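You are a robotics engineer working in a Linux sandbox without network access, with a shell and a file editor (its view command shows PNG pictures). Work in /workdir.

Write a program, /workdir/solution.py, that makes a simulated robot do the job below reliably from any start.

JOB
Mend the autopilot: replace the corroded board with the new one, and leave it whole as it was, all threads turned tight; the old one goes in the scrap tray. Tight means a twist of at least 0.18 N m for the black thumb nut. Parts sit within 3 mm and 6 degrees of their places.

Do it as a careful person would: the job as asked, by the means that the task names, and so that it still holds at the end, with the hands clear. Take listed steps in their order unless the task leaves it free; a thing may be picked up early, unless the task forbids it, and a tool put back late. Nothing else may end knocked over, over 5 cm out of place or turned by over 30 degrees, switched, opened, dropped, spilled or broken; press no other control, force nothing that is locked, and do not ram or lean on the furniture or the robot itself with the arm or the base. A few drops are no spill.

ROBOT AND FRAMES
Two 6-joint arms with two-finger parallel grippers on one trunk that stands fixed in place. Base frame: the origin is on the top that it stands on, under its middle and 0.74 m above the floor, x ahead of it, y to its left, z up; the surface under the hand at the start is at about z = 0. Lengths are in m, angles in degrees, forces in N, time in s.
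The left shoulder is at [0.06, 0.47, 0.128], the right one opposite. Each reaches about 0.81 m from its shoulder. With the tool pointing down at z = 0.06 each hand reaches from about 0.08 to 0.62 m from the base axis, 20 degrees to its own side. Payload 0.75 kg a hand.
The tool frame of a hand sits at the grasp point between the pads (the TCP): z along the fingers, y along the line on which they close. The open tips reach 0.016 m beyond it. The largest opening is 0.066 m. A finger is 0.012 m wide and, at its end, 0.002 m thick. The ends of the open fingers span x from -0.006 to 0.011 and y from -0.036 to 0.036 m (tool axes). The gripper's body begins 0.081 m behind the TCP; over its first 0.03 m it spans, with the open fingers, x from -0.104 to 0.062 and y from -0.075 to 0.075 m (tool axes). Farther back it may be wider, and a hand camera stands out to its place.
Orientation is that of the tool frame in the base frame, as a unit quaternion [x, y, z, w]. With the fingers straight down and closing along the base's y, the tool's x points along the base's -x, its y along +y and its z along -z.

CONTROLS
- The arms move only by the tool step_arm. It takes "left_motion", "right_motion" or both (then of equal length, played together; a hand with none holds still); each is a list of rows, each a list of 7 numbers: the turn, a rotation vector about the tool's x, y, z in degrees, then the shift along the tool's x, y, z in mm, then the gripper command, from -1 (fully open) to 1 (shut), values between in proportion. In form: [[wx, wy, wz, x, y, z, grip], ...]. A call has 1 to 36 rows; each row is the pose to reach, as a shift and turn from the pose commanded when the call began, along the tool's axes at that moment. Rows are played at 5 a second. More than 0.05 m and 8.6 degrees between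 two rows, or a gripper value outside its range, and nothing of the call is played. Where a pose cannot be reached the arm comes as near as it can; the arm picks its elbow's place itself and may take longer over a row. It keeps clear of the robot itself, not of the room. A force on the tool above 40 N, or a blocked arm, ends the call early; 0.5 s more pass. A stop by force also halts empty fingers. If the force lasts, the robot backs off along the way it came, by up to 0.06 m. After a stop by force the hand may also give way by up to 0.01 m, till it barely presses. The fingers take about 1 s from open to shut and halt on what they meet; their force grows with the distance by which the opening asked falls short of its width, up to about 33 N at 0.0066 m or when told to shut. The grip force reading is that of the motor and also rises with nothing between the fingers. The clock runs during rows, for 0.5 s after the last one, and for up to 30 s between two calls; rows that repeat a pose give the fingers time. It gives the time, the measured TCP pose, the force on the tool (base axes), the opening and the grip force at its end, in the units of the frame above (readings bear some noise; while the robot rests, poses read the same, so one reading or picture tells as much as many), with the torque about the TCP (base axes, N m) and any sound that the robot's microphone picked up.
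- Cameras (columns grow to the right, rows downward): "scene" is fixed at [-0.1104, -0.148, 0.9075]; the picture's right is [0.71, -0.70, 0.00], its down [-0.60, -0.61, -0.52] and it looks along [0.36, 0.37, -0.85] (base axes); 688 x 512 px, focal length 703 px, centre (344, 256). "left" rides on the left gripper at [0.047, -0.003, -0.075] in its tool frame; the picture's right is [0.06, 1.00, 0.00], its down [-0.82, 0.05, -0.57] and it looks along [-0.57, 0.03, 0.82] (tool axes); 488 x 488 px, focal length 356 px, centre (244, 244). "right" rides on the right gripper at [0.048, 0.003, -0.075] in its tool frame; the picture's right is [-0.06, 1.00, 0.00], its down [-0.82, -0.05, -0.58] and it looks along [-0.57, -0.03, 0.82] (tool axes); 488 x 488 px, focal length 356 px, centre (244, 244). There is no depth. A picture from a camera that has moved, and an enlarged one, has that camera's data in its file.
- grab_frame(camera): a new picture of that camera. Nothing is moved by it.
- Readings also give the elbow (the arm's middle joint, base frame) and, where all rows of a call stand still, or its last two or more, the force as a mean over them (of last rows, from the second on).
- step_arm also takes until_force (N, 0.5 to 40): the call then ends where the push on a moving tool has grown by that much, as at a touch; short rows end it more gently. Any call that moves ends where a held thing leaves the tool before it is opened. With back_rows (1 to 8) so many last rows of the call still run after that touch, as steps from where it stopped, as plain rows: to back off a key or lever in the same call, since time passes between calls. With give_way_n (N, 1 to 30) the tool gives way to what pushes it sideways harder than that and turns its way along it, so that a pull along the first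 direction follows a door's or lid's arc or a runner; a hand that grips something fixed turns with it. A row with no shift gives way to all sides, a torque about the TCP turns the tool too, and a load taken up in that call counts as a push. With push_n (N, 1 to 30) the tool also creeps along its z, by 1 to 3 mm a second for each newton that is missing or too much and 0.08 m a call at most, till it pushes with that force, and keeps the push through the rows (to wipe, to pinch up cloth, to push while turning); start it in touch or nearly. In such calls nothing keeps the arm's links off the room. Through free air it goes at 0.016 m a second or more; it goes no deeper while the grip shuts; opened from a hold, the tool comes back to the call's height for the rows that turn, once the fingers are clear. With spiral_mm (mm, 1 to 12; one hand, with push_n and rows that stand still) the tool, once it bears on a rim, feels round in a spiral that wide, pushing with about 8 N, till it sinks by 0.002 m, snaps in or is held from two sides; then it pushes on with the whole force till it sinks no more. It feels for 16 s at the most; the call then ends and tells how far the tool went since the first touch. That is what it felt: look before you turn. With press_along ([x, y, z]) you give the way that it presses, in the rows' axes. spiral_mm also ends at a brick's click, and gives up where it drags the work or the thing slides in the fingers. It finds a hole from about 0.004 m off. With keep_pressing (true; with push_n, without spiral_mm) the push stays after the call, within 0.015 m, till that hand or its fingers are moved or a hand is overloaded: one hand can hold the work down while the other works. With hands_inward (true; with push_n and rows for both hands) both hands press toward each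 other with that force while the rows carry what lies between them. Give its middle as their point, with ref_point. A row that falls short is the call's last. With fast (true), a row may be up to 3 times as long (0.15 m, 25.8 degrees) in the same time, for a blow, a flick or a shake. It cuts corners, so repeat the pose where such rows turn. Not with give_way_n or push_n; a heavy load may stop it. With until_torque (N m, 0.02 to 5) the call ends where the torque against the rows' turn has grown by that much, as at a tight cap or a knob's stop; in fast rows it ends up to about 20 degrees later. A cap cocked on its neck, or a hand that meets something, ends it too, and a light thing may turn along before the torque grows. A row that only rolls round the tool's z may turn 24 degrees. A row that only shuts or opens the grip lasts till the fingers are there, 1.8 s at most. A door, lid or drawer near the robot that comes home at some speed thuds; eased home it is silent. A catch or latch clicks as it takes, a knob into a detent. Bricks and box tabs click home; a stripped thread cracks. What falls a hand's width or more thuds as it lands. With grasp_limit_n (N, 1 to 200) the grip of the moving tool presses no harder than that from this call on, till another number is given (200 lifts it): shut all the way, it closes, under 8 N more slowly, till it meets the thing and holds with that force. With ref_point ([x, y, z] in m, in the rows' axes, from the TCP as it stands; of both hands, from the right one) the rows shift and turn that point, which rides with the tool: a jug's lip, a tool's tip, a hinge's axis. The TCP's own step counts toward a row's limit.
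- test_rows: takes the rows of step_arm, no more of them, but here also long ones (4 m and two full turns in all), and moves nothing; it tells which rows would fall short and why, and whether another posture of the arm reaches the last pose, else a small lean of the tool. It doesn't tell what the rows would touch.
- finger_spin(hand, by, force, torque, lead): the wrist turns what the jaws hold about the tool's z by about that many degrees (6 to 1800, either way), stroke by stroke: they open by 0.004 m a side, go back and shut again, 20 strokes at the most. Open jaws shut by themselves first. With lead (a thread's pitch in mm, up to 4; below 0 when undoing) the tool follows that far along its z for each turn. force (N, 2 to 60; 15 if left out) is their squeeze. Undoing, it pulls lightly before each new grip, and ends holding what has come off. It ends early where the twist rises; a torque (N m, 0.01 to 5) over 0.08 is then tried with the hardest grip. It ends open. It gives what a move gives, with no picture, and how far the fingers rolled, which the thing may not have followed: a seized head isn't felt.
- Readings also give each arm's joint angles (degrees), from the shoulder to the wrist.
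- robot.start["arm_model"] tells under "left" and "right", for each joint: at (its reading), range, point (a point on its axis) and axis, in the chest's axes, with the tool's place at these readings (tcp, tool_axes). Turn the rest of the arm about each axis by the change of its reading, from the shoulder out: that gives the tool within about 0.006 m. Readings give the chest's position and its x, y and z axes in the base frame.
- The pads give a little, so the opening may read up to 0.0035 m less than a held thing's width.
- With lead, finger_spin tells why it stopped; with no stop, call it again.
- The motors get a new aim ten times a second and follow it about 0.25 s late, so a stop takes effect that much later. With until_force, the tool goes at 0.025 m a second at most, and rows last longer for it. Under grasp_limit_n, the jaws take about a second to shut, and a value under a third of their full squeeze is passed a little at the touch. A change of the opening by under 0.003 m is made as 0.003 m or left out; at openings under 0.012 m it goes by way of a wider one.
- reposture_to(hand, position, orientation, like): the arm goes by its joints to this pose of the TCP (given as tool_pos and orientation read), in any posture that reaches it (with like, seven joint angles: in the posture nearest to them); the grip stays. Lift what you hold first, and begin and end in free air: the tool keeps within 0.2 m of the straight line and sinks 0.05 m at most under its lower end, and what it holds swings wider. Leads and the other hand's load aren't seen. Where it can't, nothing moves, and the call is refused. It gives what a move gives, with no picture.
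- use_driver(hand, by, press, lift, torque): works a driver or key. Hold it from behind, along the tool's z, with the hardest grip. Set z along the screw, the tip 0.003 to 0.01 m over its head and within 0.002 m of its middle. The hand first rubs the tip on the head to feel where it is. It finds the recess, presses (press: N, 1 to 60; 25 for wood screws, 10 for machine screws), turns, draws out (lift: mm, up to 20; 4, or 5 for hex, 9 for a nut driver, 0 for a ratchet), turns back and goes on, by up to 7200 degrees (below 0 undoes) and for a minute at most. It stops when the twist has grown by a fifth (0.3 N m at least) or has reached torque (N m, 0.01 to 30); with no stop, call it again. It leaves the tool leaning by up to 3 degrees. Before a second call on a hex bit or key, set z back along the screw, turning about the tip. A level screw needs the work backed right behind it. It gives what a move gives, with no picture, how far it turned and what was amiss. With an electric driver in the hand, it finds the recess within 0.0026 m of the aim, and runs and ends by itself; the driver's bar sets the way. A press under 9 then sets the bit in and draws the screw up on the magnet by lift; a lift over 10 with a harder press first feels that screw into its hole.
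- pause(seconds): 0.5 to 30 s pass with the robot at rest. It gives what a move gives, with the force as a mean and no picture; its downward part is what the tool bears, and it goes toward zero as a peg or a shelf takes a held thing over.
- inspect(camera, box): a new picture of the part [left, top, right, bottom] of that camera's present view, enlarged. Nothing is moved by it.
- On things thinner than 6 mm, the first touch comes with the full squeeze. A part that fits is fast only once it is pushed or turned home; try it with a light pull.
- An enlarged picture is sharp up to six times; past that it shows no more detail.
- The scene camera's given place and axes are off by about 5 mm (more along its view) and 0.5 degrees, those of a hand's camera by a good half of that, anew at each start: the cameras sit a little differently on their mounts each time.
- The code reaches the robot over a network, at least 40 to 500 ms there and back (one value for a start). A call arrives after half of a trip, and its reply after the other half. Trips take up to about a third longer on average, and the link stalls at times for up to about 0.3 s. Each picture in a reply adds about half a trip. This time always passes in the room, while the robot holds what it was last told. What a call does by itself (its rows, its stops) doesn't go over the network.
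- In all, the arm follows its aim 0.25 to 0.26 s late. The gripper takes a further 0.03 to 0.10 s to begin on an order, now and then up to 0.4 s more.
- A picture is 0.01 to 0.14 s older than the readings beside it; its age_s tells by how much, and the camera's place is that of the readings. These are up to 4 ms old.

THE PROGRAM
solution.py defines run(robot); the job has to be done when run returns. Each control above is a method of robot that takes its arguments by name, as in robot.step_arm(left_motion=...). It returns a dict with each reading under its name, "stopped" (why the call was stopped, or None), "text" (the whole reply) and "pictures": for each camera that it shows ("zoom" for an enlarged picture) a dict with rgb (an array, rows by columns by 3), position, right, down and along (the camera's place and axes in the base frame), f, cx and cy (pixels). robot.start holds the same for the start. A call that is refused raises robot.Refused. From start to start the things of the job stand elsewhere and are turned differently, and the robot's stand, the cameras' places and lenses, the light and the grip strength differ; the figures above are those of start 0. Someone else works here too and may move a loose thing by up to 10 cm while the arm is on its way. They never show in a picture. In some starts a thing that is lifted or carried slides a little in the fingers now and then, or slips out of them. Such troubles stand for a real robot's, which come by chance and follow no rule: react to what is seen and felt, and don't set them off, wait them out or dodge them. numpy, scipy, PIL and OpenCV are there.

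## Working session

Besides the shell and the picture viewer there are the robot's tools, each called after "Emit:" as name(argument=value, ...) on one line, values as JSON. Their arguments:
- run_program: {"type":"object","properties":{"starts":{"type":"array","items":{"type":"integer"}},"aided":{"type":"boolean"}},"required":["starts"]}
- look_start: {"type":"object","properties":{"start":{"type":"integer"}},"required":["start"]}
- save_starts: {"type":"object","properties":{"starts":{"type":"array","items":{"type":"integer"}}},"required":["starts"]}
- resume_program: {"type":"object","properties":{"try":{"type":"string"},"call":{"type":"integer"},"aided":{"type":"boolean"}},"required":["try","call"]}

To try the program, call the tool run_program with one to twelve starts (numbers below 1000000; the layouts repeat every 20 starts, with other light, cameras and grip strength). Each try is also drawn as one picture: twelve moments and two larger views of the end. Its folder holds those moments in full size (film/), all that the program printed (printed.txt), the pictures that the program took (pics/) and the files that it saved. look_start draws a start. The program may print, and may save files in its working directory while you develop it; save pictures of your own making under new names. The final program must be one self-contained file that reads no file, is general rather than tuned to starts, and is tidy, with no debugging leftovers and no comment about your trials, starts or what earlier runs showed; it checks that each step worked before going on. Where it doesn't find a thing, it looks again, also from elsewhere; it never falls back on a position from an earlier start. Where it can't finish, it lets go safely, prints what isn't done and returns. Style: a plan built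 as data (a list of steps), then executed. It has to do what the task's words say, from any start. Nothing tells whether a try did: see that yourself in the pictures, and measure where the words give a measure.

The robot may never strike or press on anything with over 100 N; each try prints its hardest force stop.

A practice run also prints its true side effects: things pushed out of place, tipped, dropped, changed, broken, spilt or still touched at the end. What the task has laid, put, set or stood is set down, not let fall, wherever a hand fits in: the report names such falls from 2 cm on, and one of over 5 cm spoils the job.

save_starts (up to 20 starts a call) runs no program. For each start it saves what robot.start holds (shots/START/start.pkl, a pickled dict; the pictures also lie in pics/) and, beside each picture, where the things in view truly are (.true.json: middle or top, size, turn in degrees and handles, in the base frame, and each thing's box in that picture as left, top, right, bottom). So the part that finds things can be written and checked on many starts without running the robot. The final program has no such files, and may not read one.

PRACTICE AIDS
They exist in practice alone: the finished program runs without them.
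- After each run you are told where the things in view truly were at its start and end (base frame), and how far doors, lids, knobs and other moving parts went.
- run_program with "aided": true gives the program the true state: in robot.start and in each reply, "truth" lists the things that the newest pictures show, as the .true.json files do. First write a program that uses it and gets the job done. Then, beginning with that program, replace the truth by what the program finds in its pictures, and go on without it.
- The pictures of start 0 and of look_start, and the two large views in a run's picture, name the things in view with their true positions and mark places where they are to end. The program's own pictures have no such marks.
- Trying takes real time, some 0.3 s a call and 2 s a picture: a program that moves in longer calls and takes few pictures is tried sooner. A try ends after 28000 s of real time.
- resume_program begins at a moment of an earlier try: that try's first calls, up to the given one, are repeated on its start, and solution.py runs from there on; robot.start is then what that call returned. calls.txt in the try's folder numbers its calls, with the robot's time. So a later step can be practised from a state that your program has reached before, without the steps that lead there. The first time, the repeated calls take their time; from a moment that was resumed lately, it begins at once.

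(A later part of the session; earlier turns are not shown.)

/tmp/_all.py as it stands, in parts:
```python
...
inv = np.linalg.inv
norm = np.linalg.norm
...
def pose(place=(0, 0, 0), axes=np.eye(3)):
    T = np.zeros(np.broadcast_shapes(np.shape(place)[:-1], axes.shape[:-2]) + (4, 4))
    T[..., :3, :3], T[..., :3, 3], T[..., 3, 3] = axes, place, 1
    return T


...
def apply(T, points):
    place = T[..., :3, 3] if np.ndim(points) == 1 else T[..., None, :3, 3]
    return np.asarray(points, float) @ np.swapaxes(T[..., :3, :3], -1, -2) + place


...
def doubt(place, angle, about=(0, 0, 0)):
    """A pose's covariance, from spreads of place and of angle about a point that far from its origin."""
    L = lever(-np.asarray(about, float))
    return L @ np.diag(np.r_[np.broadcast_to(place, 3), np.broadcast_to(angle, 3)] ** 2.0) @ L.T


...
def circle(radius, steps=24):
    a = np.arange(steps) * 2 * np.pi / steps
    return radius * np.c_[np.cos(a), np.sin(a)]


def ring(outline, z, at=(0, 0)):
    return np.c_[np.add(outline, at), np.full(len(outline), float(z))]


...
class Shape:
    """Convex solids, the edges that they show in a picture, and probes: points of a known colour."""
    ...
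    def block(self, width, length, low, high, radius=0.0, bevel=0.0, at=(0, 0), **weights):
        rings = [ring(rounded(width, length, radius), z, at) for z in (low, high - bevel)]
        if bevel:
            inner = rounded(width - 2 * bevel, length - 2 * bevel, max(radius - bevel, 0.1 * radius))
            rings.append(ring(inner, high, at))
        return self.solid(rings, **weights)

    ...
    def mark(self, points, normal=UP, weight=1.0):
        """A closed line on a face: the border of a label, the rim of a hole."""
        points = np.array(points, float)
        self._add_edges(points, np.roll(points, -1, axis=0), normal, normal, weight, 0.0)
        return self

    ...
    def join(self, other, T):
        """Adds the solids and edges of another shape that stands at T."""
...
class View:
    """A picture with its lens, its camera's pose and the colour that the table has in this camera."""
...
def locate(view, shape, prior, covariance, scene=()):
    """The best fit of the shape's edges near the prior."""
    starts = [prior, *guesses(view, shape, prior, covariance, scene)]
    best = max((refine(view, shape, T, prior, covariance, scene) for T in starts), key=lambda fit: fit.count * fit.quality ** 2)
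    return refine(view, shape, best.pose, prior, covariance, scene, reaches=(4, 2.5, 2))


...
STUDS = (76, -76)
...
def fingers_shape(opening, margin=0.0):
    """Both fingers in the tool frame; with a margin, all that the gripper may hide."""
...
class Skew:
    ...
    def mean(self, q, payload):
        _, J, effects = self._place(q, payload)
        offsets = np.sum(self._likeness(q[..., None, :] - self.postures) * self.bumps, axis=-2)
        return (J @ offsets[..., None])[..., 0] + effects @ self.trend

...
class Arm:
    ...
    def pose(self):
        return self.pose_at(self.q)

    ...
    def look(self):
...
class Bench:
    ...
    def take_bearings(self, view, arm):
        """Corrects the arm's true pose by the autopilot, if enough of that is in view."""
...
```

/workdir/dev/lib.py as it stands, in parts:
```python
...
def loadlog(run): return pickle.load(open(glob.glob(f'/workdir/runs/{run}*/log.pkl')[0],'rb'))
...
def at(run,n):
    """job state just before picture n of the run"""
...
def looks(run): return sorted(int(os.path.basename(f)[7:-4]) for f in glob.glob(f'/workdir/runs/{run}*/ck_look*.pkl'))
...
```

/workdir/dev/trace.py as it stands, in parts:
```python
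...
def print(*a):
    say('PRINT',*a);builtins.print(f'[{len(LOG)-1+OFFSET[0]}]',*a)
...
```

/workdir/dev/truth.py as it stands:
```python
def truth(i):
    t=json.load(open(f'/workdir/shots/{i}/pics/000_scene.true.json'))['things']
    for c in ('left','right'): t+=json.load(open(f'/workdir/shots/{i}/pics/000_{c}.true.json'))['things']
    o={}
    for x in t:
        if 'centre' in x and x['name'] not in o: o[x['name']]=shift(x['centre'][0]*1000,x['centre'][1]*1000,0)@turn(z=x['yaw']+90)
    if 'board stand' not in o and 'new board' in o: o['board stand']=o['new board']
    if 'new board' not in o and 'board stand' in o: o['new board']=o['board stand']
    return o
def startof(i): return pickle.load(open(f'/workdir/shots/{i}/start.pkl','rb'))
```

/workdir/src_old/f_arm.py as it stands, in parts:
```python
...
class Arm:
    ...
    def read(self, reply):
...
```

```bash
cd /workdir; cat dev/trace.py dev/lib.py dev/fake.py dev/holds.py dev/puts.py; ls runs | tail -50; du -sh runs; df -h . | tail -1
```

```text
import pickle, time, glob
LOG=[];OFFSET=[0]
np.set_printoptions(precision=1,suppress=True,linewidth=200)
class Rec:
    def __init__(s,robot):
        s.r=robot; s.start=robot.start; s.Refused=robot.Refused; s.last=s.seen=s.start; LOG.append(('start',{},s.start))
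    def __getattr__(s,n):
        def f(**k):
            t=time.time();r=getattr(s.r,n)(**k);r['wall']=time.time()-t
            LOG.append((n,k,r))
            if 'left_tool_pos' in r:
                s.last=r
                ex=[l[:110] for l in r['text'].split('\n') if l.startswith(('heard','stopped'))]
                if ex: say('    !',ex)
            if r.get('truth'): s.seen=r
            return r
        return f
import builtins
def say(*a):
    with open('trace.txt','a') as f: builtins.print(f'[{len(LOG)-1+OFFSET[0]}]',*a,file=f)
def print(*a):
    say('PRINT',*a);builtins.print(f'[{len(LOG)-1+OFFSET[0]}]',*a)
TN={'cover':'cover','bar':'bar','nut':'nut','stand':'stand','tray':'tray','leaflet':'leaflet','new board':'new','old board':'corroded','autopilot':'cover'}
OFF=[np.zeros(3)]
def tru(name,T):
    key=next((v for k,v in TN.items() if k in name),'?');r=next((r for n,k,r in LOG[::-1] if r.get('truth')),None)
    c=[(np.array(t['centre'])*1000+OFF[0],t) for t in (r['truth'] if r else []) if key in t['name'] and 'centre' in t]
    if not c: return ''
    p,t=min(c,key=lambda x:norm(x[0][:2]-T[:2,3]));h={'cover':54,'bar':6,'nut':8,'new':33,'corroded':33,'stand':7.5,'tray':17.5}.get(key,0)
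    return f"err {apply(T,(0,0,h))-p} yaw {(yaw_of(T)-t['yaw']-90+90)%180-90:.0f} tilt {t['tilt']}"
def patch(cls,name):
    def deco(f):
        old=getattr(cls,name);setattr(cls,name,lambda *a,**k:f(old,*a,**k))
    return deco
FITS=[];_locate=locate
def locate(*a,**k):
    f=_locate(*a,**k);FITS.append(f);return f
def fs(fits): return ' '.join(f'{f.support:.2f},{f.balance:.2f}/{f.count:.0f}' for f in fits)
@patch(Bench,'take_bearings')
def _(old,s,view,arm,*a,**k):
    p=arm.pose;n=len(FITS);ok=old(s,view,arm,*a,**k);say('  bearings',arm.hand,ok,fs(FITS[n:]),gap(p,arm.pose),'at',arm.pose[:3,3]);return ok
@patch(Bench,'find')
def _(old,s,view,arm,thing,*a,**k):
    p=thing.pose;n=len(FITS);ok=old(s,view,arm,thing,*a,**k);T=thing.pose
    if ok and thing.name=='autopilot':
        c=[t for t in LOG[0][2].get('truth',[]) if 'cover' in t['name'] and 'centre' in t]
        if c: OFF[0]=(T[:3,3]-np.array(c[0]['centre'])*1000)*(1,1,0)
    say('  find',thing.name,arm.hand if arm else 'scene',ok,fs(FITS[n:]),*([f'agr {view.agreement(thing.shape,T):.2f}',T[:3,3],round(yaw_of(T)),'moved',gap(p,T)[[0,1,5]] if p is not None else '',tru(thing.name,T)] if ok else []));return ok
@patch(Arm,'_measure_hold')
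def _(old,s,view):
    h=s.hold;n=len(FITS);old(s,view);say('  hold',s.load.name,fs(FITS[n:]),gap(h,s.hold),tru(s.load.name,s.pose@s.hold))
@patch(Arm,'lower')
def _(old,s,goal,*a,**k):
    m=gap(goal,s.pose);h=old(s,goal,*a,**k);say('  lower from',m,'to',gap(goal,s.pose),'push',s.push);return h
@patch(Arm,'press')
def _(old,s,n,*a,**k):
    p=s.pose;r=old(s,n,*a,**k)
    if n: say('  press',n,s.robot.last[s.hand+'_ft_force'],gap(p,s.pose))
    return r
@patch(Arm,'roll_to')
def _(old,s,roll,*a,**k):
    r=old(s,roll,*a,**k)
    if s.grip==1: say(f'  roll {s.roll:.0f} twist {s.twist:.2f} op {s.opening:.1f}',s.pose[:3,3],s.push)
    return r
@patch(Job,'choose')
def _(old,s,thing,places):
    arm,g=old(s,thing,places);say('  choose',thing.name,arm.hand,'lean',round(np.degrees(np.arcsin(g[0,2]*g[1,1]-g[1,2]*g[0,1]))),'yaw',round(yaw_of(thing.pose@g@DOWN)));return arm,g
@patch(Job,'lift')
def _(old,s,arm,thing,grasp,*a,**k):
    say('  lift',thing.name,'miss',gap(thing.pose@grasp,arm.pose),'op',round(arm.opening,1));return old(s,arm,thing,grasp,*a,**k)
@patch(Bench,'check_seat')
def _(old,s,view,thing):
    n=len(FITS);p=thing.pose;r=old(s,view,thing);say('  seat',thing.name,fs(FITS[n:]),gap(p,FITS[-1].pose),tru(thing.name,p));return r
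JOB=[None]
@patch(Arm,'look')
def _(old,s):
    if SAVE: checkpoint(f'look{len(LOG)}',JOB[0])
    return old(s)
@patch(Job,'overview')
def _(old,s):
    if SAVE: checkpoint(f'look{len(LOG)}',JOB[0])
    return old(s)
def checkpoint(name,state):
    class P(pickle.Pickler):
        def persistent_id(s,o):
            if isinstance(o,Rec): return 'R'
            if isinstance(o,type) and globals().get(o.__name__) is o and o.__module__==__name__: return o.__name__
        def reducer_override(s,o):
            if not isinstance(o,(type,Rec)) and type(o).__module__==__name__ and hasattr(o,'__dict__') and globals().get(type(o).__name__) is type(o):
                return (object.__new__,(type(o),),{k:v for k,v in o.__dict__.items() if k not in('edge_maps','colours','tone','logs','maps','frame')})
            return NotImplemented
    with open(f'ck_{name}.pkl','wb') as f: P(f).dump((len(LOG)-1+OFFSET[0],state,OFF[0]))
def restore(run,name,R):
    class U(pickle.Unpickler):
        def persistent_load(s,i): return R if i=='R' else globals()[i]
    OFFSET[0],state,OFF[0]=U(open(glob.glob(f'/workdir/runs/{run}*/ck_{name}.pkl')[0],'rb')).load()
    return state
RESUME=None;UNTIL=99;SAVE=True
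def run(robot):
    R=Rec(robot);t0=time.time()
    try:
        job=restore(*RESUME,R) if RESUME else Job(R)
        JOB[0]=job
        for number,(words,action,names) in enumerate(PLAN):
            if RESUME and number<RESUME[1] or number>UNTIL: continue
            if SAVE: checkpoint(number,job)
            say('STEP',number,words,'t',R.last['time'],'wall',round(time.time()-t0))
            try: job.perform(action,names)
            except Stuck as trouble:
                job.give_up();print('STOPPED',trouble);return
        say('DONE',R.last['time'],'wall',round(time.time()-t0))
    finally:
        if SAVE: pickle.dump(LOG,open('log.pkl','wb'))
import sys,os,pickle,json,glob,time
_src=''.join(open(f).read() for f in sorted(glob.glob('/workdir/src/[a-z]_*.py')))
open('/tmp/_all.py','w').write(_src)
exec(compile(_src,'/tmp/_all.py','exec'))
from PIL import Image
np.set_printoptions(precision=2,suppress=True,linewidth=200)
def loadlog(run): return pickle.load(open(glob.glob(f'/workdir/runs/{run}*/log.pkl')[0],'rb'))
exec(open('/workdir/dev/truth.py').read())
def draw(v,scene,S=2,gain=1.0):
    im=cv2.resize(np.clip(v.tone*float(gain),0,255).astype(np.uint8),None,fx=S,fy=S,interpolation=cv2.INTER_CUBIC)
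    for i,(s,T) in enumerate(scene):
        p,n,w=v.contour(s,T,[x for j,x in enumerate(scene) if j!=i],spacing=4)
        for u,ww in zip(v.project(apply(T,p)),w):
            cv2.circle(im,tuple(np.round(((u+.5)*S-.5)*16).astype(int)),int(6*S),(255,255,0) if ww>=1 else (255,0,255),-1,cv2.LINE_AA,4)
    return im
def tile(ims,out='/tmp/m.png',cols=2):
    h=max(i.shape[0] for i in ims);w=max(i.shape[1] for i in ims)
    W=np.zeros((h*((len(ims)+cols-1)//cols),w*cols,3),np.uint8)
    for k,i in enumerate(ims): W[h*(k//cols):h*(k//cols)+i.shape[0],w*(k%cols):w*(k%cols)+i.shape[1]]=i
    Image.fromarray(W).save(out)
class Replay:
    class Refused(Exception): pass
    def __init__(s,L,i=1): s.L=L;s.i=i;s.start=L[0][2];s.last=L[0][2]
    def __getattr__(s,n):
        def f(**k):
            m,k0,r=s.L[s.i];assert m==n,(m,n,s.i);s.i+=1;return r
        return f
class OnePic:
    def __init__(s,run,n):
        d=glob.glob(f'/workdir/runs/{run}*')[0]
        calls=[int(l.split()[0]) for l in open(d+'/calls.txt') if 'grab_frame' in l]
        files=[f for f in sorted(glob.glob(d+'/pics/*.png'),key=lambda f:int(os.path.basename(f).split('_')[0])) if not os.path.basename(f).startswith('000')]
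        own=looks(run);f=files[own.index(n)+len(files)-len(calls)] if len(files)>=len(calls) else files[own.index(n)]
        s.cam=f[:-4].split('_')[-1];s.pic=json.load(open(f[:-4]+'.json'));s.pic['rgb']=np.array(Image.open(f).convert('RGB'));s.dir=d
    def grab_frame(s,camera): assert camera==s.cam;return {'pictures':{camera:s.pic}}
def at(run,n):
    """job state just before picture n of the run"""
    R=OnePic(run,n)
    class U(pickle.Unpickler):
        def persistent_load(s,i): return R if i=='R' else globals()[i]
    _,job,off=U(open(f'{R.dir}/ck_look{n}.pkl','rb')).load()
    job.off=off;job.cam=R.cam
    job.arm=dict(zip(('left','right'),job.arms)).get(job.cam)
    for t in job.bench.things.values():
        f=_FRESH[t.name];t.shape=f.shape;t.grasps=f.grasps
    return job
_FRESH=make_things()
def looks(run): return sorted(int(os.path.basename(f)[7:-4]) for f in glob.glob(f'/workdir/runs/{run}*/ck_look*.pkl'))
def viewof(job): return job.arm.look() if job.arm else job.overview()
exec(open('/workdir/dev/lib.py').read())
class Fake:
    class Refused(Exception): pass
    def __init__(s,i):
        s.start=startof(i);s.C={h:Chain(s.start,h) for h in('left','right')}
        s.q={h:s.C[h].solve(read_pose(s.start,h)) for h in s.C}
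        s.cmd={h:s.C[h].forward(s.q[h]-Arm.SAG*s.C[h].mechanics(s.q[h])[2]) for h in s.C};s.op={h:66 for h in s.C};s.width=20;s.calls=0;s.rows=0;s.path=[];s.tw=0.1;s.pics=0
    def step_arm(s,left_motion=None,right_motion=None,**k):
        h='left' if left_motion else 'right';rows=np.array(left_motion or right_motion);c=s.C[h]
        assert len(rows)<=36,len(rows)
        Ts=s.cmd[h]@pose(rows[:,3:6],spin(rows[:,:3]));d=gap(np.concatenate([[s.cmd[h]],Ts[:-1]]),Ts)
        ang=norm(d[:,3:],axis=1);pure=np.abs(rows[:,:2]).max()==0
        assert norm(d[:,:3],axis=1).max()<50 and ang.max()<(24 if pure else 8.6),(d,)
        sl=np.array([.3,.65,.5,.12,.12,.3])
        for T in Ts:
            q=c.solve(T);q=q+Arm.SAG*c.mechanics(q)[2];s.q[h]=np.clip(s.q[h],q-sl,q+sl);s.path.append((h,s.q[h]))
        s.cmd[h]=Ts[-1];s.op[h]=max((1-rows[-1,6])*33,s.width);s.calls+=1;s.rows+=len(rows)
        r={'stopped':None,'text':'heard: snap'}
        for h in s.C:
            T=s.C[h].forward(s.q[h]);r.update({h+'_tool_pos':T[:3,3]/1000,h+'_orientation':Rotation.from_matrix(T[:3,:3]).as_quat(),h+'_joint angles':np.insert(s.q[h],2,0),h+'_opening':s.op[h]/1000,h+'_torque':[0,0,-s.tw],h+'_ft_force':[0,0,0]})
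        return r
def trial(i,verbose=True,move={}):
    R=Fake(i);job=Job(R);t=truth(i);B=job.bench
    nm={'autopilot':'autopilot cover','leaflet':'leaflet','tray':'scrap tray','stand':'board stand'}
    def survey(self,*things):
        for th in things: th.put(move.get(th.name,np.eye(4))@t[nm[th.name]])
        for a in self.arms: self.park(a)
    def sight(self,arm,root): R.pics+=1
    Job.sight=sight;Job.overview=lambda s:None;Bench.refresh=lambda s,v:None;Bench.check_seat=lambda *a:None
    Arm.lower=lambda s,g:(s.glide(g),0)[1];Arm.look=lambda s:None
    Job.comes_off=lambda s,a:a.load is None
    Job.tighten=lambda s,a,n:None
    def wrap(name,f):
        if not hasattr(Job,'_'+name): setattr(Job,'_'+name,getattr(Job,name))
        setattr(Job,name,f)
    def grip(self,arm,thing): R.width=thing.grasps.width;self._grip(arm,thing)
    wrap('grip',grip)
    out=[]
    def choose(self,thing,places):
        arm,g=self._choose(thing,places);T=thing.pose@g
        out.append(f'{thing.name}:{arm.hand[0]} lean {np.degrees(np.arcsin(g[0,2]*g[1,1]-g[1,2]*g[0,1])):.0f} y{yaw_of(g@DOWN):.0f} e{self.effort(arm,thing,T[None],thing.on)[0]:.1f}/{self.place_costs(arm,thing,g,places).min():.1f}');return arm,g
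    wrap('choose',choose)
    def let_go(self,arm,local,on):
        if on is not self.autopilot: out[-1]+=f' ->({local[0,3]:.0f},{local[1,3]:.0f},{yaw_of(local):.0f})'
        self._let_go(arm,local,on)
    wrap('let_go',let_go)
    t0=time.time()
    for words,action,names in PLAN:
        if action is Job.survey: action=survey
        if action in(Job.pick_out,Job.tell_ends): continue
        try: job.perform(action,names)
        except Stuck as e: out.append(f'STUCK {words} {e}');break
    print(i,'calls',R.calls,'rows',R.rows,'pics',R.pics,'cpu',round(time.time()-t0,1),' | '.join(out),flush=True)
    return job
if __name__=='__main__':
    for i in sys.argv[1:]: trial(int(i))
import re,glob,sys,numpy as np
def vec(s): return np.array([float(x) for x in s.split()])
for d in sorted(sum((glob.glob(f'runs/{r}_*') for r in sys.argv[1:]),[])):
    f=d+'/trace.txt' if glob.glob(d+'/trace.txt') else d+'/printed.txt'
    lean=0;k=0;miss=None
    for l in open(f):
        m=re.search(r'choose .* lean (-?\d+)',l)
        if m: lean=int(m[1])
        m=re.search(r' lift .* miss \[(.*?)\]',l)
        if m: k=0;miss=vec(m[1])
        m=re.search(r'\[(\d+)\]\s+hold (.*?) (\d\.\d\d,.*?) \[(.*?)\] err \[(.*?)\] yaw (\S+) tilt (\S+)',l)
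        if m:
            k+=1;c,e=vec(m[4]),vec(m[5])
            big=np.abs(c[:3]).max()>3 or abs(c[4])>2.5 or np.abs(e).max()>3.2 or int(m[7])>3
            if big and not('nut' in m[2] and c[2]<0 and int(m[1])<120 and abs(c[0])<2) and k<=2: print(d[-2:],m[1],m[2],'lean',lean,'look',k,m[3],'change',c[[0,2,4]],'err',e,'tilt',m[7])
import re,glob,sys,numpy as np
np.set_printoptions(precision=1,suppress=True)
def vec(s): return np.array([float(x) for x in s.split()])
what=sys.argv[1];step={'bar':'put the bar back','new board':'plug in','cover':'put the cover back'}[what]
for d in sorted(sum((glob.glob(f'runs/{r}_*') for r in sys.argv[2:]),[])):
    f=d+'/trace.txt' if glob.glob(d+'/trace.txt') else d+'/printed.txt'
    on=False;out=''
    for l in open(f):
        if 'STEP' in l: on=step in l
        if not on: continue
        m=re.search(r'choose .* (left|right) lean (-?\d+)',l)
        if m: out=f'{d[-2:]} {m[1][0]} lean {m[2]:>3}'
        m=re.search(r'hold .*? \[(.*?)\] err \[(.*?)\] yaw (\S+) tilt (\S+)',l)
        if m: out+=f' | ch {vec(m[1])[[0,2,4]]} err {vec(m[2])} t{m[4]}'
        m=re.search(r'lower from \[(.*?)\] to \[(.*?)\]',l)
        if m: print(out,'->',vec(m[2])[:3]);break
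002_start14
003_start0
004_start0
005_start2
006_start3
007_start3
008_start3
009_start3
010_start3
011_start3
012_start3
013_start3
014_start3
015_start3
016_start3
017_start3
018_start20
018_start27
018_start34
019_start21
019_start22
019_start25
019_start26
019_start28
019_start29
019_start30
019_start31
019_start32
019_start33
019_start36
019_start39
020_start40
020_start41
020_start42
020_start43
020_start44
020_start45
020_start46
020_start47
020_start48
020_start49
020_start50
020_start51
3.6G	runs
/dev/vda        252G  5.8G   76G   8% /
```

```bash
cd /workdir; cat dev/truth.py; OMP_NUM_THREADS=1 python3 - <<'E'
exec(open('dev/lib.py').read())
L=loadlog('020_start42')
k=0
for i,(n,a,r) in enumerate(L):
    if r.get('truth') and i>330 and k<2:
        k+=1
        print(i,n,[{a:b for a,b in t.items() if a!='box'} for t in r['truth'] if 'bar' in t['name'] or 'autopilot' in t['name']][:4])
E
grep -h "seat " runs/020_*/trace.txt | awk '{$1="";print}' | sort | cut -c1-110 | awk 'NR%3==0'
```

```text
def truth(i):
    t=json.load(open(f'/workdir/shots/{i}/pics/000_scene.true.json'))['things']
    for c in ('left','right'): t+=json.load(open(f'/workdir/shots/{i}/pics/000_{c}.true.json'))['things']
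    o={}
    for x in t:
        if 'centre' in x and x['name'] not in o: o[x['name']]=shift(x['centre'][0]*1000,x['centre'][1]*1000,0)@turn(z=x['yaw']+90)
    if 'board stand' not in o and 'new board' in o: o['board stand']=o['new board']
    if 'new board' not in o and 'board stand' in o: o['new board']=o['board stand']
    return o
def startof(i): return pickle.load(open(f'/workdir/shots/{i}/start.pkl','rb'))
331 grab_frame [{'name': 'retaining bar', 'centre': [0.361, 0.001, 0.093], 'size': [0.17, 0.016, 0.012], 'yaw': -90.0, 'tilt': 0, 'foot_top_z': [0.087, 0.099]}, {'name': 'autopilot cover', 'centre': [0.14, 0.19, 0.054], 'size': [0.188, 0.094, 0.108], 'yaw': 1.0, 'tilt': 0, 'foot_top_z': [0.0, 0.108]}]
332 grab_frame [{'name': 'retaining bar', 'centre': [0.361, 0.001, 0.093], 'size': [0.17, 0.016, 0.012], 'yaw': -90.0, 'tilt': 0, 'foot_top_z': [0.087, 0.099]}, {'name': 'autopilot cover', 'centre': [0.14, 0.19, 0.054], 'size': [0.188, 0.094, 0.108], 'yaw': 1.0, 'tilt': 0, 'foot_top_z': [0.0, 0.108]}]
 seat bar 0.80,0.79/202 [-0.2 -0.4 2.2 -0.7 -0.1 -0.1] err [ 0. -1. -0.3] yaw 0 tilt 0
 seat bar 0.82,0.75/215 [ 0.1 0.7 1.5 1.1 -0.2 0.2] err [-1. 0. -0.3] yaw -1 tilt 0
 seat bar 0.83,0.81/195 [ 0.1 0.5 0.8 -0.9 0.1 -0.1] err [-1. 0. -0.3] yaw -0 tilt 0
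 seat cover 0.72,0.71/290 [-1.3 0. 0.1 0.2 1.1 0. ] err [0. 1. 0.] yaw 0 tilt 0
 seat cover 0.79,0.75/317 [-1. -0.1 0.1 0.1 0.8 0.2] err [0. 1. 0.] yaw 0 tilt 0
 seat cover 0.81,0.79/289 [-1.2 -0. 0. 0. 1. -0.2] err [ 0. 1. -0.] yaw -0 tilt 0
 seat cover 0.86,0.80/299 [-1.1 -0. 0.1 0.1 0.8 0. ] err [1. 1. 0.] yaw -0 tilt 0
 seat left nut 0.65,0.58/54 [-0.5 1. -1.2 -0. -0.1 -0.8] err [ 0.4 -0. -0. ] yaw -18 tilt 0
 seat left nut 0.70,0.63/50 [ 0.5 0.6 -0.5 -0.4 -0.5 0. ] err [ 1. -0. 0.] yaw 51 tilt 0
 seat left nut 0.73,0.64/58 [ 0.4 1. -1.3 -0.4 0.6 -0.2] err [ 0.4 -0. 0. ] yaw -18 tilt 0
 seat new board 0.76,0.73/105 [-1.7 0.8 0.8 0.6 1.6 0.1] err [0. 0. 0.] yaw 0 tilt 0
 seat new board 0.79,0.75/68 [ 0. -0.6 -0.1 -0.7 0.7 -0.3] err [0. 0. 0.] yaw -0 tilt 0
 seat new board 0.81,0.75/66 [ 0.7 -0.1 -0.7 -0.1 0.6 0.2] err [0. 0. 0.] yaw -1 tilt 0
 seat new board 0.82,0.79/92 [-0.4 0. 0.7 -0. -0.2 0.1] err [ 0. 0. -0.] yaw -0 tilt 0
 seat old board 0.75,0.56/82 [ 0.5 0.3 1.6 0.1 -0.2 0.2] err [ 1.1 -2. 0. ] yaw -1 tilt 0
 seat old board 0.76,0.60/92 [1.4 0.7 0.7 0. 0. 0.1] err [-3.1 -3.1 0. ] yaw 1 tilt 0
 seat old board 0.77,0.63/82 [-0.8 -0.7 2.8 0.7 -0.9 -0.4] err [ 6.3 -3.9 0. ] yaw -1 tilt 0
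 seat old board 0.78,0.68/80 [-0.4 0.5 0.4 -0.7 0.8 1.7] err [ 3.1 -0.3 0. ] yaw -2 tilt 0
 seat right nut 0.63,0.57/44 [ 1. -0.3 0.8 -1.1 -1.6 0.1] err [-1. 0. 0.] yaw -42 tilt 0
 seat right nut 0.65,0.59/52 [ 0.4 0. 1. -0.6 -1.7 0.1] err [0. 0. 0.] yaw -40 tilt 0
 seat right nut 0.67,0.63/51 [ 0.2 0.4 -0.3 1.1 -1.9 -0.1] err [-0.8 0. 0. ] yaw 24 tilt 0
 seat right nut 0.71,0.65/60 [ 2. -0.4 2. 0.4 -1.9 0.1] err [0.7 0. 0. ] yaw -46 tilt 0
```

```bash
cd /workdir; awk '/STEP 11/,/STEP 12/' runs/020_start42/trace.txt | cut -c1-170 | grep -v bearings | head -60
```

```text
[192] STEP 11 put the bar back t 443.0 wall 496
[193]   choose bar right lean 20 yaw 90
[195]   find bar right True 0.84,0.79/168 0.71,0.20/134 0.84,0.79/166 0.49,0.04/97 agr 1.00 [ 460.2 -238.5    0. ] 0 moved [-0.1  0.3  0.1] err [-1.9 -0.6  0. ] yaw -1 ti
[198]   find bar right True 0.79,0.78/271 0.68,0.20/193 0.79,0.78/271 0.25,0.03/62 agr 1.00 [ 460.5 -239.2    0. ] 0 moved [ 0.2 -0.7  0. ] err [-1.7 -1.3  0. ] yaw -1 ti
[200]   lift bar miss [-1.2  0.6 -1.6  0.1  0.1  0.4] op 14.7
[203]   hold bar 0.81,0.80/325 [ 1.1  0.  -0.6  0.  -0.2  0.1] err [ 0.3 -1.8  0.6] yaw -1 tilt 0
[205]   hold bar 0.81,0.81/329 [ 0.3  0.  -0.2 -0.  -0.1 -0. ] err [ 0.7 -2.4  1.3] yaw -1 tilt 0
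[209]     ! ['stopped in row 7 (right hand): the force on the tool changed by as much as was asked; the commanded pose now l']
[209]   lower from [-1.  -0.2 33.7 -0.2  0.   0.1] to [-0.6 -1.  25.8  0.3 -0.4  0. ] push -1.4
[211]   hold bar 0.80,0.79/319 [-0.5 -0.   0.2 -0.1  0.6 -0.2] err [-0.3 -1.9  0.5] yaw -1 tilt 0
[215]     ! ['stopped in row 8 (right hand): the force on the tool changed by as much as was asked; the commanded pose now l']
[215]   lower from [-1.8  1.3 34.9  0.4  0.2  0.5] to [-0.2  5.  27.   2.3 -1.   0.4] push -0.7
[217]   hold bar 0.82,0.81/336 [ 0.5  0.  -0.4 -0.1  2.2 -0.2] err [ 0.2 -2.4  0.8] yaw -1 tilt 2
[219]     ! ['stopped in row 7 (right hand): the force on the tool changed by as much as was asked; the commanded pose now l']
[219]   lower from [-0.5  0.1 33.1  0.1  0.  -0. ] to [-1.2 -1.4 25.6  0.8 -0.   0.2] push -1.9
[221]   hold bar 0.81,0.80/341 [ 0.7 -0.  -0.5 -0.1  1.  -0.1] err [ 0.2 -2.8  0.9] yaw -1 tilt 1
[224]     ! ['stopped in row 8 (right hand): the force on the tool changed by as much as was asked; the commanded pose now l']
[224]   lower from [-0.2  0.9 33.6 -0.2 -0.3  0.2] to [-0.4 -1.1 26.1  0.1 -0.1  0.2] push -0.3
[226]   hold bar 0.82,0.81/339 [-0.5 -0.   0.3 -0.   0.9  0.1] err [ 0.4 -2.6  0.7] yaw -1 tilt 1
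[228]     ! ['stopped in row 9 (right hand): the force on the tool changed by as much as was asked; the commanded pose now l']
[228]   lower from [-0.1  0.9 35.1  0.  -0.1 -0.1] to [-0.4  4.  27.   1.9 -0.7  0.2] push -0.6
[228] PRINT   the bar won't go down into its place
[231]   hold bar 0.81,0.80/348 [ 0.6 -0.  -0.5  0.   1.8 -0. ] err [-0.  -2.7  0.6] yaw -1 tilt 2
[233]   hold bar 0.82,0.81/351 [-0. -0. -0.  0.  0. -0.] err [-0.4 -2.1  1.1] yaw -1 tilt 0
[237]     ! ['stopped in row 8 (right hand): the force on the tool changed by as much as was asked; the commanded pose now l']
[237]   lower from [-0.5  1.1 34.9  0.2 -0.4 -0. ] to [ 0.8  3.8 27.2  2.1 -1.2 -0.2] push -1.3
[239]   hold bar 0.80,0.79/344 [ 0.2  0.  -0.2 -0.   2.2 -0.1] err [-0.3 -2.9  0.4] yaw -1 tilt 2
[241]     ! ['stopped in row 9 (right hand): the force on the tool changed by as much as was asked; the commanded pose now l']
[241]   lower from [-0.  -0.2 35.4 -0.  -0.2  0.1] to [ 2.1  5.6 26.7  2.5 -1.4 -0. ] push 0.4
[243]   hold bar 0.81,0.79/358 [ 0.4  0.  -0.4 -0.1  2.3  0.1] err [ 0.4 -3.2  0.4] yaw -1 tilt 3
[247]     ! ['stopped in row 8 (right hand): the force on the tool changed by as much as was asked; the commanded pose now l']
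[247]   lower from [ 0.6 -1.9 33.5 -0.  -0.   0.1] to [ 3.   3.3 26.4  2.3 -0.9 -0.2] push -0.1
[249]   hold bar 0.79,0.78/353 [ 0.4 -0.  -0.5 -0.   2.  -0. ] err [-0.3 -3.6  1. ] yaw -1 tilt 3
[251]     ! ['stopped in row 7 (right hand): the force on the tool changed by as much as was asked; the commanded pose now l']
[251]   lower from [-0.4  0.7 34.9  0.1 -0.1  0.4] to [-0.3 -0.3 24.4  0.9 -0.6  0.6] push -0.8
[253]   hold bar 0.78,0.77/357 [ 0.5  0.  -0.5 -0.   1.   0.1] err [-0.6 -4.2  0.7] yaw -0 tilt 1
[257]   lower from [-0.2 -0.8 34.  -0.1 -0.3 -0. ] to [ 1.1  4.2 14.3  2.1 -0.8 -0. ] push 14.6
[257] PRINT   the bar won't go down into its place
[260]   hold bar 0.76,0.75/321 [-2.3  0.   1.6  0.1 -8.4  0.3] err [-1.6 -2.7 -0. ] yaw -0 tilt 8
[262]   lower from [-0.7  0.1 44.9 -0.2 -0.1  0.1] to [-0.  -0.1  0.3  0.4  0.2 -0.1] push 7.8
[267]   find bar right True 0.83,0.82/224 0.53,0.08/100 0.75,0.25/191 0.76,0.29/192 agr 1.00 [ 459.5 -238.9    0. ] 0 moved [-0.5  1.1 -0.3] err [-1.7 -1.   0. ] yaw -0 t
[267]   choose bar right lean 20 yaw 90
[269]   find bar right True 0.84,0.81/166 0.72,0.22/133 0.50,0.04/102 agr 1.00 [ 459.5 -239.1    0. ] 0 moved [ 0.1 -0.1 -0. ] err [-1.7 -1.2  0. ] yaw -0 tilt 0
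[272]   find bar right True 0.79,0.78/272 0.52,0.04/128 0.79,0.78/271 0.22,0.02/52 agr 1.00 [ 459.5 -239.6    0. ] 0 moved [-0.  -0.5  0. ] err [-1.7 -1.7  0. ] yaw -0 ti
[274]   lift bar miss [-0.1  1.2 -1.1  0.1 -0.1  0.9] op 15.0
[277]   hold bar 0.81,0.80/327 [ 0.6  0.  -0.3  0.1 -0.1  0.5] err [ 0.1 -2.3  1.1] yaw -0 tilt 0
[279]   hold bar 0.80,0.79/328 [ 0.5  0.  -0.3 -0.  -0.1 -0.1] err [ 0.7 -1.9  1.1] yaw -1 tilt 0
[280]     ! ['stopped in row 7 (right hand): the force on the tool changed by as much as was asked; the commanded pose now l']
[280]   lower from [-0.5 -0.1 34.3  0.3 -0.2 -0.1] to [-0.8 -1.6 25.4  0.4 -0.6  0. ] push -0.6
[282]   hold bar 0.81,0.80/326 [-0.2 -0.   0.1 -0.1  0.7 -0.2] err [ 0.4 -2.5  1. ] yaw -0 tilt 1
[284]     ! ['stopped in row 8 (right hand): the force on the tool changed by as much as was asked; the commanded pose now l']
[284]   lower from [-0.3 -0.2 35.2  0.4 -0.2  0.2] to [ 0.4  0.1 27.   1.2 -0.7  0.2] push -0.9
[286]   hold bar 0.80,0.79/325 [ 0.3 -0.  -0.3 -0.2  0.8 -0.4] err [ 0.3 -2.2  0.5] yaw -1 tilt 1
[290]     ! ['stopped in row 8 (right hand): the force on the tool changed by as much as was asked; the commanded pose now l']
[290]   lower from [ 0.7 -0.2 33.3  0.   0.1  0.1] to [ 2.9  3.  27.3  1.7 -0.8 -0. ] push -0.5
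[292]   hold bar 0.81,0.80/332 [ 0.4 -0.  -0.3 -0.1  1.6 -0.2] err [-0.  -2.8  1.2] yaw -1 tilt 2
[296]     ! ['stopped in row 7 (right hand): the force on the tool changed by as much as was asked; the commanded pose now l']
[296]   lower from [-1.   0.4 33.4  0.   0.1  0. ] to [-0.8 -0.7 24.4  0.4 -0.1  0.3] push -1.2
[298]   hold bar 0.82,0.81/335 [-0.1 -0.   0.1  0.1  0.6  0.1] err [ 0.  -2.5  0.4] yaw -1 tilt 0
[302]     ! ['stopped in row 8 (right hand): the force on the tool changed by as much as was asked; the commanded pose now l']
```

```bash
cd /workdir; cat > dev/hcache.py <<'E'
# caches carry episodes: first looks with a load (before contact)
exec(open('/workdir/dev/lib.py').read())
TN={'cover':'cover','bar':'bar','nut':'nut','new board':'new','old board':'corroded'}
out=[]
for d in sorted(sum((glob.glob(f'/workdir/runs/{r}_*') for r in sys.argv[2:]),[])):
    run=os.path.basename(d);L=loadlog(run);ep=None
    for n in looks(run):
        job=at(run,n);arm=job.arm
        if not arm or not arm.load: ep=None;continue
        if ep is None or ep['name']!=arm.load.name:
            ep=dict(run=run,name=arm.load.name,hold=arm.hold.copy(),looks=[]);out.append(ep)
        if len(ep['looks'])>=2: continue
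        pic=arm.robot.pic;op=arm.opening;mount=arm.mount
        v=arm.look();ok=job.bench.take_bearings(v,arm)
        key=next(b for a,b in TN.items() if a in arm.load.name)
        c=[t for t in L[n][2].get('truth',[]) if key in t['name'] and 'centre' in t]
        t=min(c,key=lambda t:norm(np.array(t['centre'])*1000-arm.pose[:3,3])) if c else None
        ap=job.autopilot.pose
        ep['looks'].append(dict(n=n,pic=pic,white=arm.white,op=op,mount=mount,tool=arm.pose,ok=ok,t=t,off=job.off,ap=ap,hand=arm.hand,old=arm.hold.copy()))
    print(run,len(out),flush=True)
pickle.dump(out,open(sys.argv[1],'wb'))
E
(OMP_NUM_THREADS=1 python3 dev/hcache.py /tmp/h1.pkl 019 > /tmp/h1.txt 2>&1 &  OMP_NUM_THREADS=1 python3 dev/hcache.py /tmp/h2.pkl 020 018 > /tmp/h2.txt 2>&1; wait); tail -n 2 /tmp/h1.txt /tmp/h2.txt; ls -la /tmp/h?.pkl
```

```text
==> /tmp/h1.txt <==
019_start36 102
019_start39 112

==> /tmp/h2.txt <==
020_start50 136
020_start51 146
-rw-r--r-- 1 agent agent 111674601 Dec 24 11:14 /tmp/h1.pkl
-rw-r--r-- 1 agent agent 147467318 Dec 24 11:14 /tmp/h2.pkl
```

```bash
cd /workdir; cat > dev/hb.py <<'E'
exec(open('/workdir/dev/lib.py').read())
EP=sum((pickle.load(open(f,'rb')) for f in sorted(glob.glob('/tmp/h?.pkl'))),[])
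H={'cover':54,'bar':6,'left nut':8,'right nut':8,'new board':33,'old board':33}
def mkview(l):
    v=View(l['pic'],l['white']);v.pose=l['tool']@l['mount'];v.blockers=[(fingers_shape(l['op'],0.8),inv(l['mount']))];return v
def err(ep,l,hold):
    T=l['tool']@hold
    e=apply(T,(0,0,H[ep['name']]))-np.array(l['t']['centre'])*1000-l['off']
    return np.r_[l['ap'][:3,:3].T@e,np.degrees(np.arccos(min(T[2,2],1)))-l['t']['tilt']]
def cov(l,hold,slide,swing,drop=0):
    axes=np.kron(np.eye(2),l['tool'][:3,:3])
    return axes@doubt(slide,(0.7,swing,0.7),(0,0,10)-hold[:3,3])@axes.T+doubt((0,0,drop),0)
def close(ep,l): return norm((l['tool']@ep['hold'])[:2,3]-l['ap'][:2,3])<15
E
cat > /tmp/t1.py <<'E'
exec(open('/workdir/dev/hb.py').read())
def bar(w,bev,L=170):
    shape = Shape().block(w, L, 0, 12, 2.9, bev)
    for y in STUDS: shape.mark(ring(circle(5.3, 12), 12, (0, y)))
    return shape
rows=[]
for ep in EP:
    if ep['name']!='bar' or not close(ep,ep['looks'][0]) or len(ep['looks'])<2: continue
    l=ep['looks'][1];v=mkview(l);h=ep['hold'];r=[err(ep,l,h),err(ep,l,l['old'])];q=[]
    for w in (16,16.3):
        f=locate(v,bar(w,0.6),l['tool']@h,cov(l,h,(7,0.4,7),0.3));r.append(err(ep,l,inv(l['tool'])@f.pose));q.append(f.quality)
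    f=locate(v,bar(16,0.6),l['tool']@h,cov(l,h,(1.5,0.4,0.3),0.3));r.append(err(ep,l,inv(l['tool'])@f.pose));q.append(f.quality)
    rows.append(r);print(ep['run'][-2:],l['hand'][0],*[x[1:3].round(1) for x in r],np.round(q,2))
rows=np.array(rows);ok=np.abs(rows[:,0,2])<3
print(rows[ok].mean(0),rows[ok].std(0))
E
OMP_NUM_THREADS=1 python3 /tmp/t1.py
```

```text
21 l [0.  0.3] [0.4 1. ] [0.7 1. ] [-1.8 -0.4] [-0.1  0.7] [0.81 0.81 0.81]
22 r [-0.8  0.4] [-2.   0.5] [-1.7  0.5] [ 1.  -0.7] [-1.1  0.4] [0.82 0.82 0.82]
25 l [-0.6  0.8] [-1.7  1.1] [-0.5  1.1] [-2.7 -0.4] [-0.7  1. ] [0.7 0.7 0.7]
29 l [-0.2  0.6] [-0.3  0.6] [0.5 0.7] [-1.8 -0.6] [0.3 0.6] [0.72 0.71 0.72]
30 r [-1.1  0.7] [-0.8  0.7] [-1.   0.7] [ 1.3 -0.6] [-1.   0.7] [0.8 0.8 0.8]
31 r [-0.2  1.1] [-1.4  1.2] [-1.2  1.2] [ 1.1 -0.1] [-0.9  1.1] [0.81 0.8  0.81]
32 r [-0.8  0.9] [-1.   1.2] [-1.6  1.2] [ 1.  -0.1] [-1.   1.1] [0.79 0.79 0.79]
33 r [-0.  0.] [-0.3  0.2] [-0.4  0.2] [ 2.1 -1.2] [-0.2  0.1] [0.84 0.85 0.84]
36 r [-0.   0.9] [-1.5  1.2] [-1.3  1.2] [ 1.1 -0.2] [-0.7  1. ] [0.8 0.8 0.8]
39 r [0.7 0.2] [-1.2  0.4] [-1.1  0.4] [ 1.6 -0.7] [0.  0.2] [0.82 0.82 0.81]
20 l [0.9 2.9] [-0.5  0.4] [0.4 0.4] [-2.1 -1.1] [3.2 1.7] [0.75 0.75 0.66]
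27 r [-1.7  2.2] [-0.4  1.2] [-1.7  1.3] [ 0.5 -0.1] [-2.6  1.8] [0.75 0.75 0.73]
34 l [1.8 1.3] [0.4 1.3] [1.4 1.3] [-0.9 -0.2] [1.5 1.3] [0.76 0.76 0.75]
40 l [0.3 0.6] [-0.6  0.6] [0.2 0.6] [-2.2 -0.7] [0.3 0.6] [0.77 0.77 0.77]
41 r [-0.4  0.7] [-0.7  1.1] [-1.3  1.1] [ 1.1 -0.2] [-0.6  0.9] [0.76 0.76 0.76]
42 r [-0.6  0.9] [-2.2  1.1] [-1.8  1.1] [ 0.9 -0. ] [-0.8  1. ] [0.81 0.81 0.8 ]
42 r [-0.8  0.8] [-2.1  1. ] [-1.8  1. ] [ 0.9 -0.2] [-1.1  0.9] [0.79 0.8  0.79]
43 r [ 0.2 -0.3] [-0.1  0. ] [-0.7  0.1] [ 1.8 -1.4] [-0.1 -0.1] [0.82 0.81 0.82]
44 l [0.3 1.2] [-1.5  0.9] [-0.6  1. ] [-3.  -0.4] [0.1 1.1] [0.76 0.76 0.75]
46 r [1.  0.1] [0.7 0.6] [-0.2  0.7] [ 2.2 -0.7] [0.7 0.4] [0.81 0.8  0.81]
47 r [-0.9  1.2] [-0.7  1.4] [-1.3  1.4] [ 1.  -0.1] [-1.1  1.3] [0.77 0.77 0.77]
48 r [0.2 0.2] [-0.5 -0.1] [-0.5 -0.1] [ 1.9 -1.4] [-0.5 -0. ] [0.82 0.81 0.82]
49 r [0.7 0. ] [0.6 0.2] [-0.1  0.3] [ 2.3 -1.1] [0.4 0.2] [0.83 0.82 0.82]
50 r [-0.5  1. ] [-0.6  0.7] [-0.9  0.7] [ 1.7 -0.5] [-1.   0.7] [0.81 0.8  0.81]
51 r [ 0.6 -0.7] [-1.1  0. ] [-1.3  0. ] [ 1.  -1.5] [-0.6 -0.3] [0.8 0.8 0.8]
[[ 0.1  -0.08  0.72  0.14]
 [ 0.06 -0.77  0.74  0.03]
 [ 0.06 -0.71  0.76  0.05]
 [ 0.12  0.4  -0.58  0.07]
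 [ 0.06 -0.3   0.74  0.05]] [[0.29 0.78 0.73 0.4 ]
 [0.29 0.79 0.43 0.44]
 [0.29 0.84 0.44 0.41]
 [0.3  1.64 0.44 0.4 ]
 [0.3  1.05 0.53 0.39]]
```

```bash
cd /workdir; cat > /tmp/t2.py <<'E'
exec(open('/workdir/dev/hb.py').read())
name=sys.argv[1];rows=[]
for ep in EP:
    if name not in ep['name'] or not close(ep,ep['looks'][0]) and 'nut' not in name: continue
    l=ep['looks'][-1];v=mkview(l);h=ep['hold'];sh=_FRESH[ep['name']].shape
    if l['t'] is None or not l['ok']: continue
    r=[err(ep,l,h),err(ep,l,l['old'])];q=[]
    for slide,swing,drop in (((.1,.1,.1),.05,0),((.3,.3,.3),.2,5),((2.5,.4,2.5),3,3)):
        f=locate(v,sh,l['tool']@h,cov(l,h,slide,swing,drop));r.append(err(ep,l,inv(l['tool'])@f.pose));q.append(f.quality)
    rows.append(r);lean=np.degrees(np.arcsin(inv(h)[0,2]*inv(h)[1,1]-inv(h)[1,2]*inv(h)[0,1]))
    print(ep['run'][-2:],l['hand'][0],f'{lean:3.0f}',*[' '.join(f'{y:4.1f}' for y in x)+' |' for x in (r[0],r[3],r[4])],np.round(q,2))
rows=np.array(rows);ok=np.abs(rows[:,0,2])<3
print(np.c_[rows[ok].mean(0),rows[ok].std(0)])
E
OMP_NUM_THREADS=1 python3 /tmp/t2.py 'new board'
```

```text
21 r  22  1.0 -0.3 -0.7  0.4 |  0.7 -0.5 -0.6  0.3 |  0.1 -0.5 -0.1  0.3 | [0.66 0.76 0.78]
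22 r  23  0.3 -0.5 -0.3 -0.5 |  0.3 -0.1 -0.2 -0.6 | -0.5 -0.1  0.3 -0.4 | [0.75 0.76 0.77]
25 l  52  1.4  0.0 -1.0  0.1 |  1.4 -0.0 -1.1  0.1 |  1.9 -0.0 -0.8  0.6 | [0.58 0.59 0.68]
26 r  15 -0.1  0.4 -0.4  1.5 | -0.2 -0.1 -0.3  0.4 | -0.5 -0.0 -0.1  0.4 | [0.75 0.76 0.76]
28 r  15  1.0 -0.1  3.1 -0.2 |  0.9 -0.1 -0.4 -0.2 | -0.3 -0.0  0.6 -0.2 | [0.24 0.69 0.73]
29 r  15  0.7  0.1 -1.2  0.4 |  0.5  0.3 -0.9  0.4 | -0.3  0.4 -0.3  0.4 | [0.73 0.78 0.8 ]
30 r  23  0.2 -0.5 -0.2  0.1 | -0.0 -0.1 -0.1 -0.6 | -0.6 -0.1  0.4 -0.1 | [0.73 0.74 0.74]
31 r  -0  0.6  0.2 -0.1  0.7 |  0.2  0.1 -0.0  0.4 |  0.1  0.1  0.0  0.4 | [0.55 0.74 0.74]
32 r  15 -0.5 -0.1 -0.7  1.0 | -0.5  0.4 -0.4  0.2 | -1.2  0.5  0.2  0.8 | [0.65 0.74 0.77]
33 r  22  1.0  0.0 -1.1  0.3 |  0.8  0.1 -1.1  0.2 |  0.1  0.1 -0.6  0.4 | [0.7  0.77 0.77]
36 r  15  0.6 -1.1 -0.3  1.4 |  0.4 -0.5  0.3  0.4 | -0.1 -0.5  0.7  0.1 | [0.7  0.76 0.78]
39 r  15  0.7 -0.8 -0.5  0.5 |  0.5 -0.6 -0.5  0.1 | -0.2 -0.5  0.0  0.7 | [0.75 0.76 0.78]
20 r  37  1.5 -0.8 -0.5  0.7 |  1.5 -0.3 -0.4  0.2 |  1.7 -0.3 -0.3  0.5 | [0.66 0.68 0.73]
27 r   7  0.1  0.5 -0.9  0.2 | -0.4  0.3 -0.9  0.2 | -1.3  0.5 -0.1 -0.6 | [0.42 0.63 0.67]
34 l  23  0.5  0.2 -0.7 -0.2 |  0.3  0.0 -0.9 -0.5 | -0.4 -0.1 -0.4 -0.2 | [0.62 0.69 0.7 ]
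40 r  38  0.0 -0.4 -0.3  0.2 |  0.1 -0.4 -0.1  0.2 |  0.2 -0.4 -0.2  0.3 | [0.7  0.74 0.74]
41 r  23 -0.1 -0.3 -0.8  0.8 | -0.3  0.1 -0.3  0.2 | -1.3  0.2  0.3  0.4 | [0.64 0.7  0.7 ]
42 r  23  0.5 -0.3 -0.9  0.1 |  0.5 -0.2 -0.4  0.3 | -0.4 -0.3  0.2  0.7 | [0.55 0.72 0.72]
43 r  15 -0.4 -0.1  5.4  0.0 | -0.3 -0.1 -0.1 -0.1 | -1.1 -0.1  0.5 -0.8 | [0.31 0.76 0.79]
44 r  38  1.0 -0.4 -0.9 -0.2 |  0.9  0.1 -0.5 -0.2 |  1.1  0.1 -0.5 -0.1 | [0.66 0.73 0.74]
45 l  53  1.4  0.2 -0.6  0.8 |  1.5  0.2 -0.3  0.7 | -2.6  0.1 -4.1 -5.5 | [0.53 0.68 0.74]
46 r  15  0.7 -0.3 -1.3  0.2 |  0.4 -0.2 -1.1  0.3 | -0.5 -0.1 -0.4  0.4 | [0.62 0.74 0.75]
47 r   7  0.5 -0.0 -0.3  0.3 |  0.0  0.4 -0.1 -0.0 | -0.6  0.5  0.3 -0.7 | [0.53 0.67 0.7 ]
48 r  15  1.1 -0.3 -0.5  0.6 |  0.7 -0.3 -0.6  0.6 | -0.1 -0.3  0.1  0.1 | [0.55 0.73 0.76]
49 r  15  0.9  0.5 -0.8  0.9 |  0.7  0.4 -0.7  0.8 | -0.0  0.4 -0.2  0.4 | [0.76 0.77 0.79]
50 r  23  0.2  0.1 -0.6  1.2 | -0.1 -0.2 -0.5  0.5 | -0.9 -0.2  0.1  0.9 | [0.67 0.72 0.72]
51 r  -0 -0.2 -0.3 -0.7  0.5 | -0.3 -0.1 -0.2  0.4 | -1.1  0.0  0.4 -0.8 | [0.69 0.74 0.76]
[[ 0.56 -0.16 -0.66  0.48  0.53  0.4   0.31  0.48]
 [-0.28 -0.02 -0.22 -0.02  0.92  0.3   0.86  1.2 ]
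 [ 0.55 -0.05 -0.66  0.22  0.52  0.28  0.31  0.36]
 [ 0.37 -0.04 -0.49  0.21  0.56  0.29  0.37  0.35]
 [-0.29 -0.02 -0.21 -0.01  0.91  0.3   0.86  1.2 ]]
```

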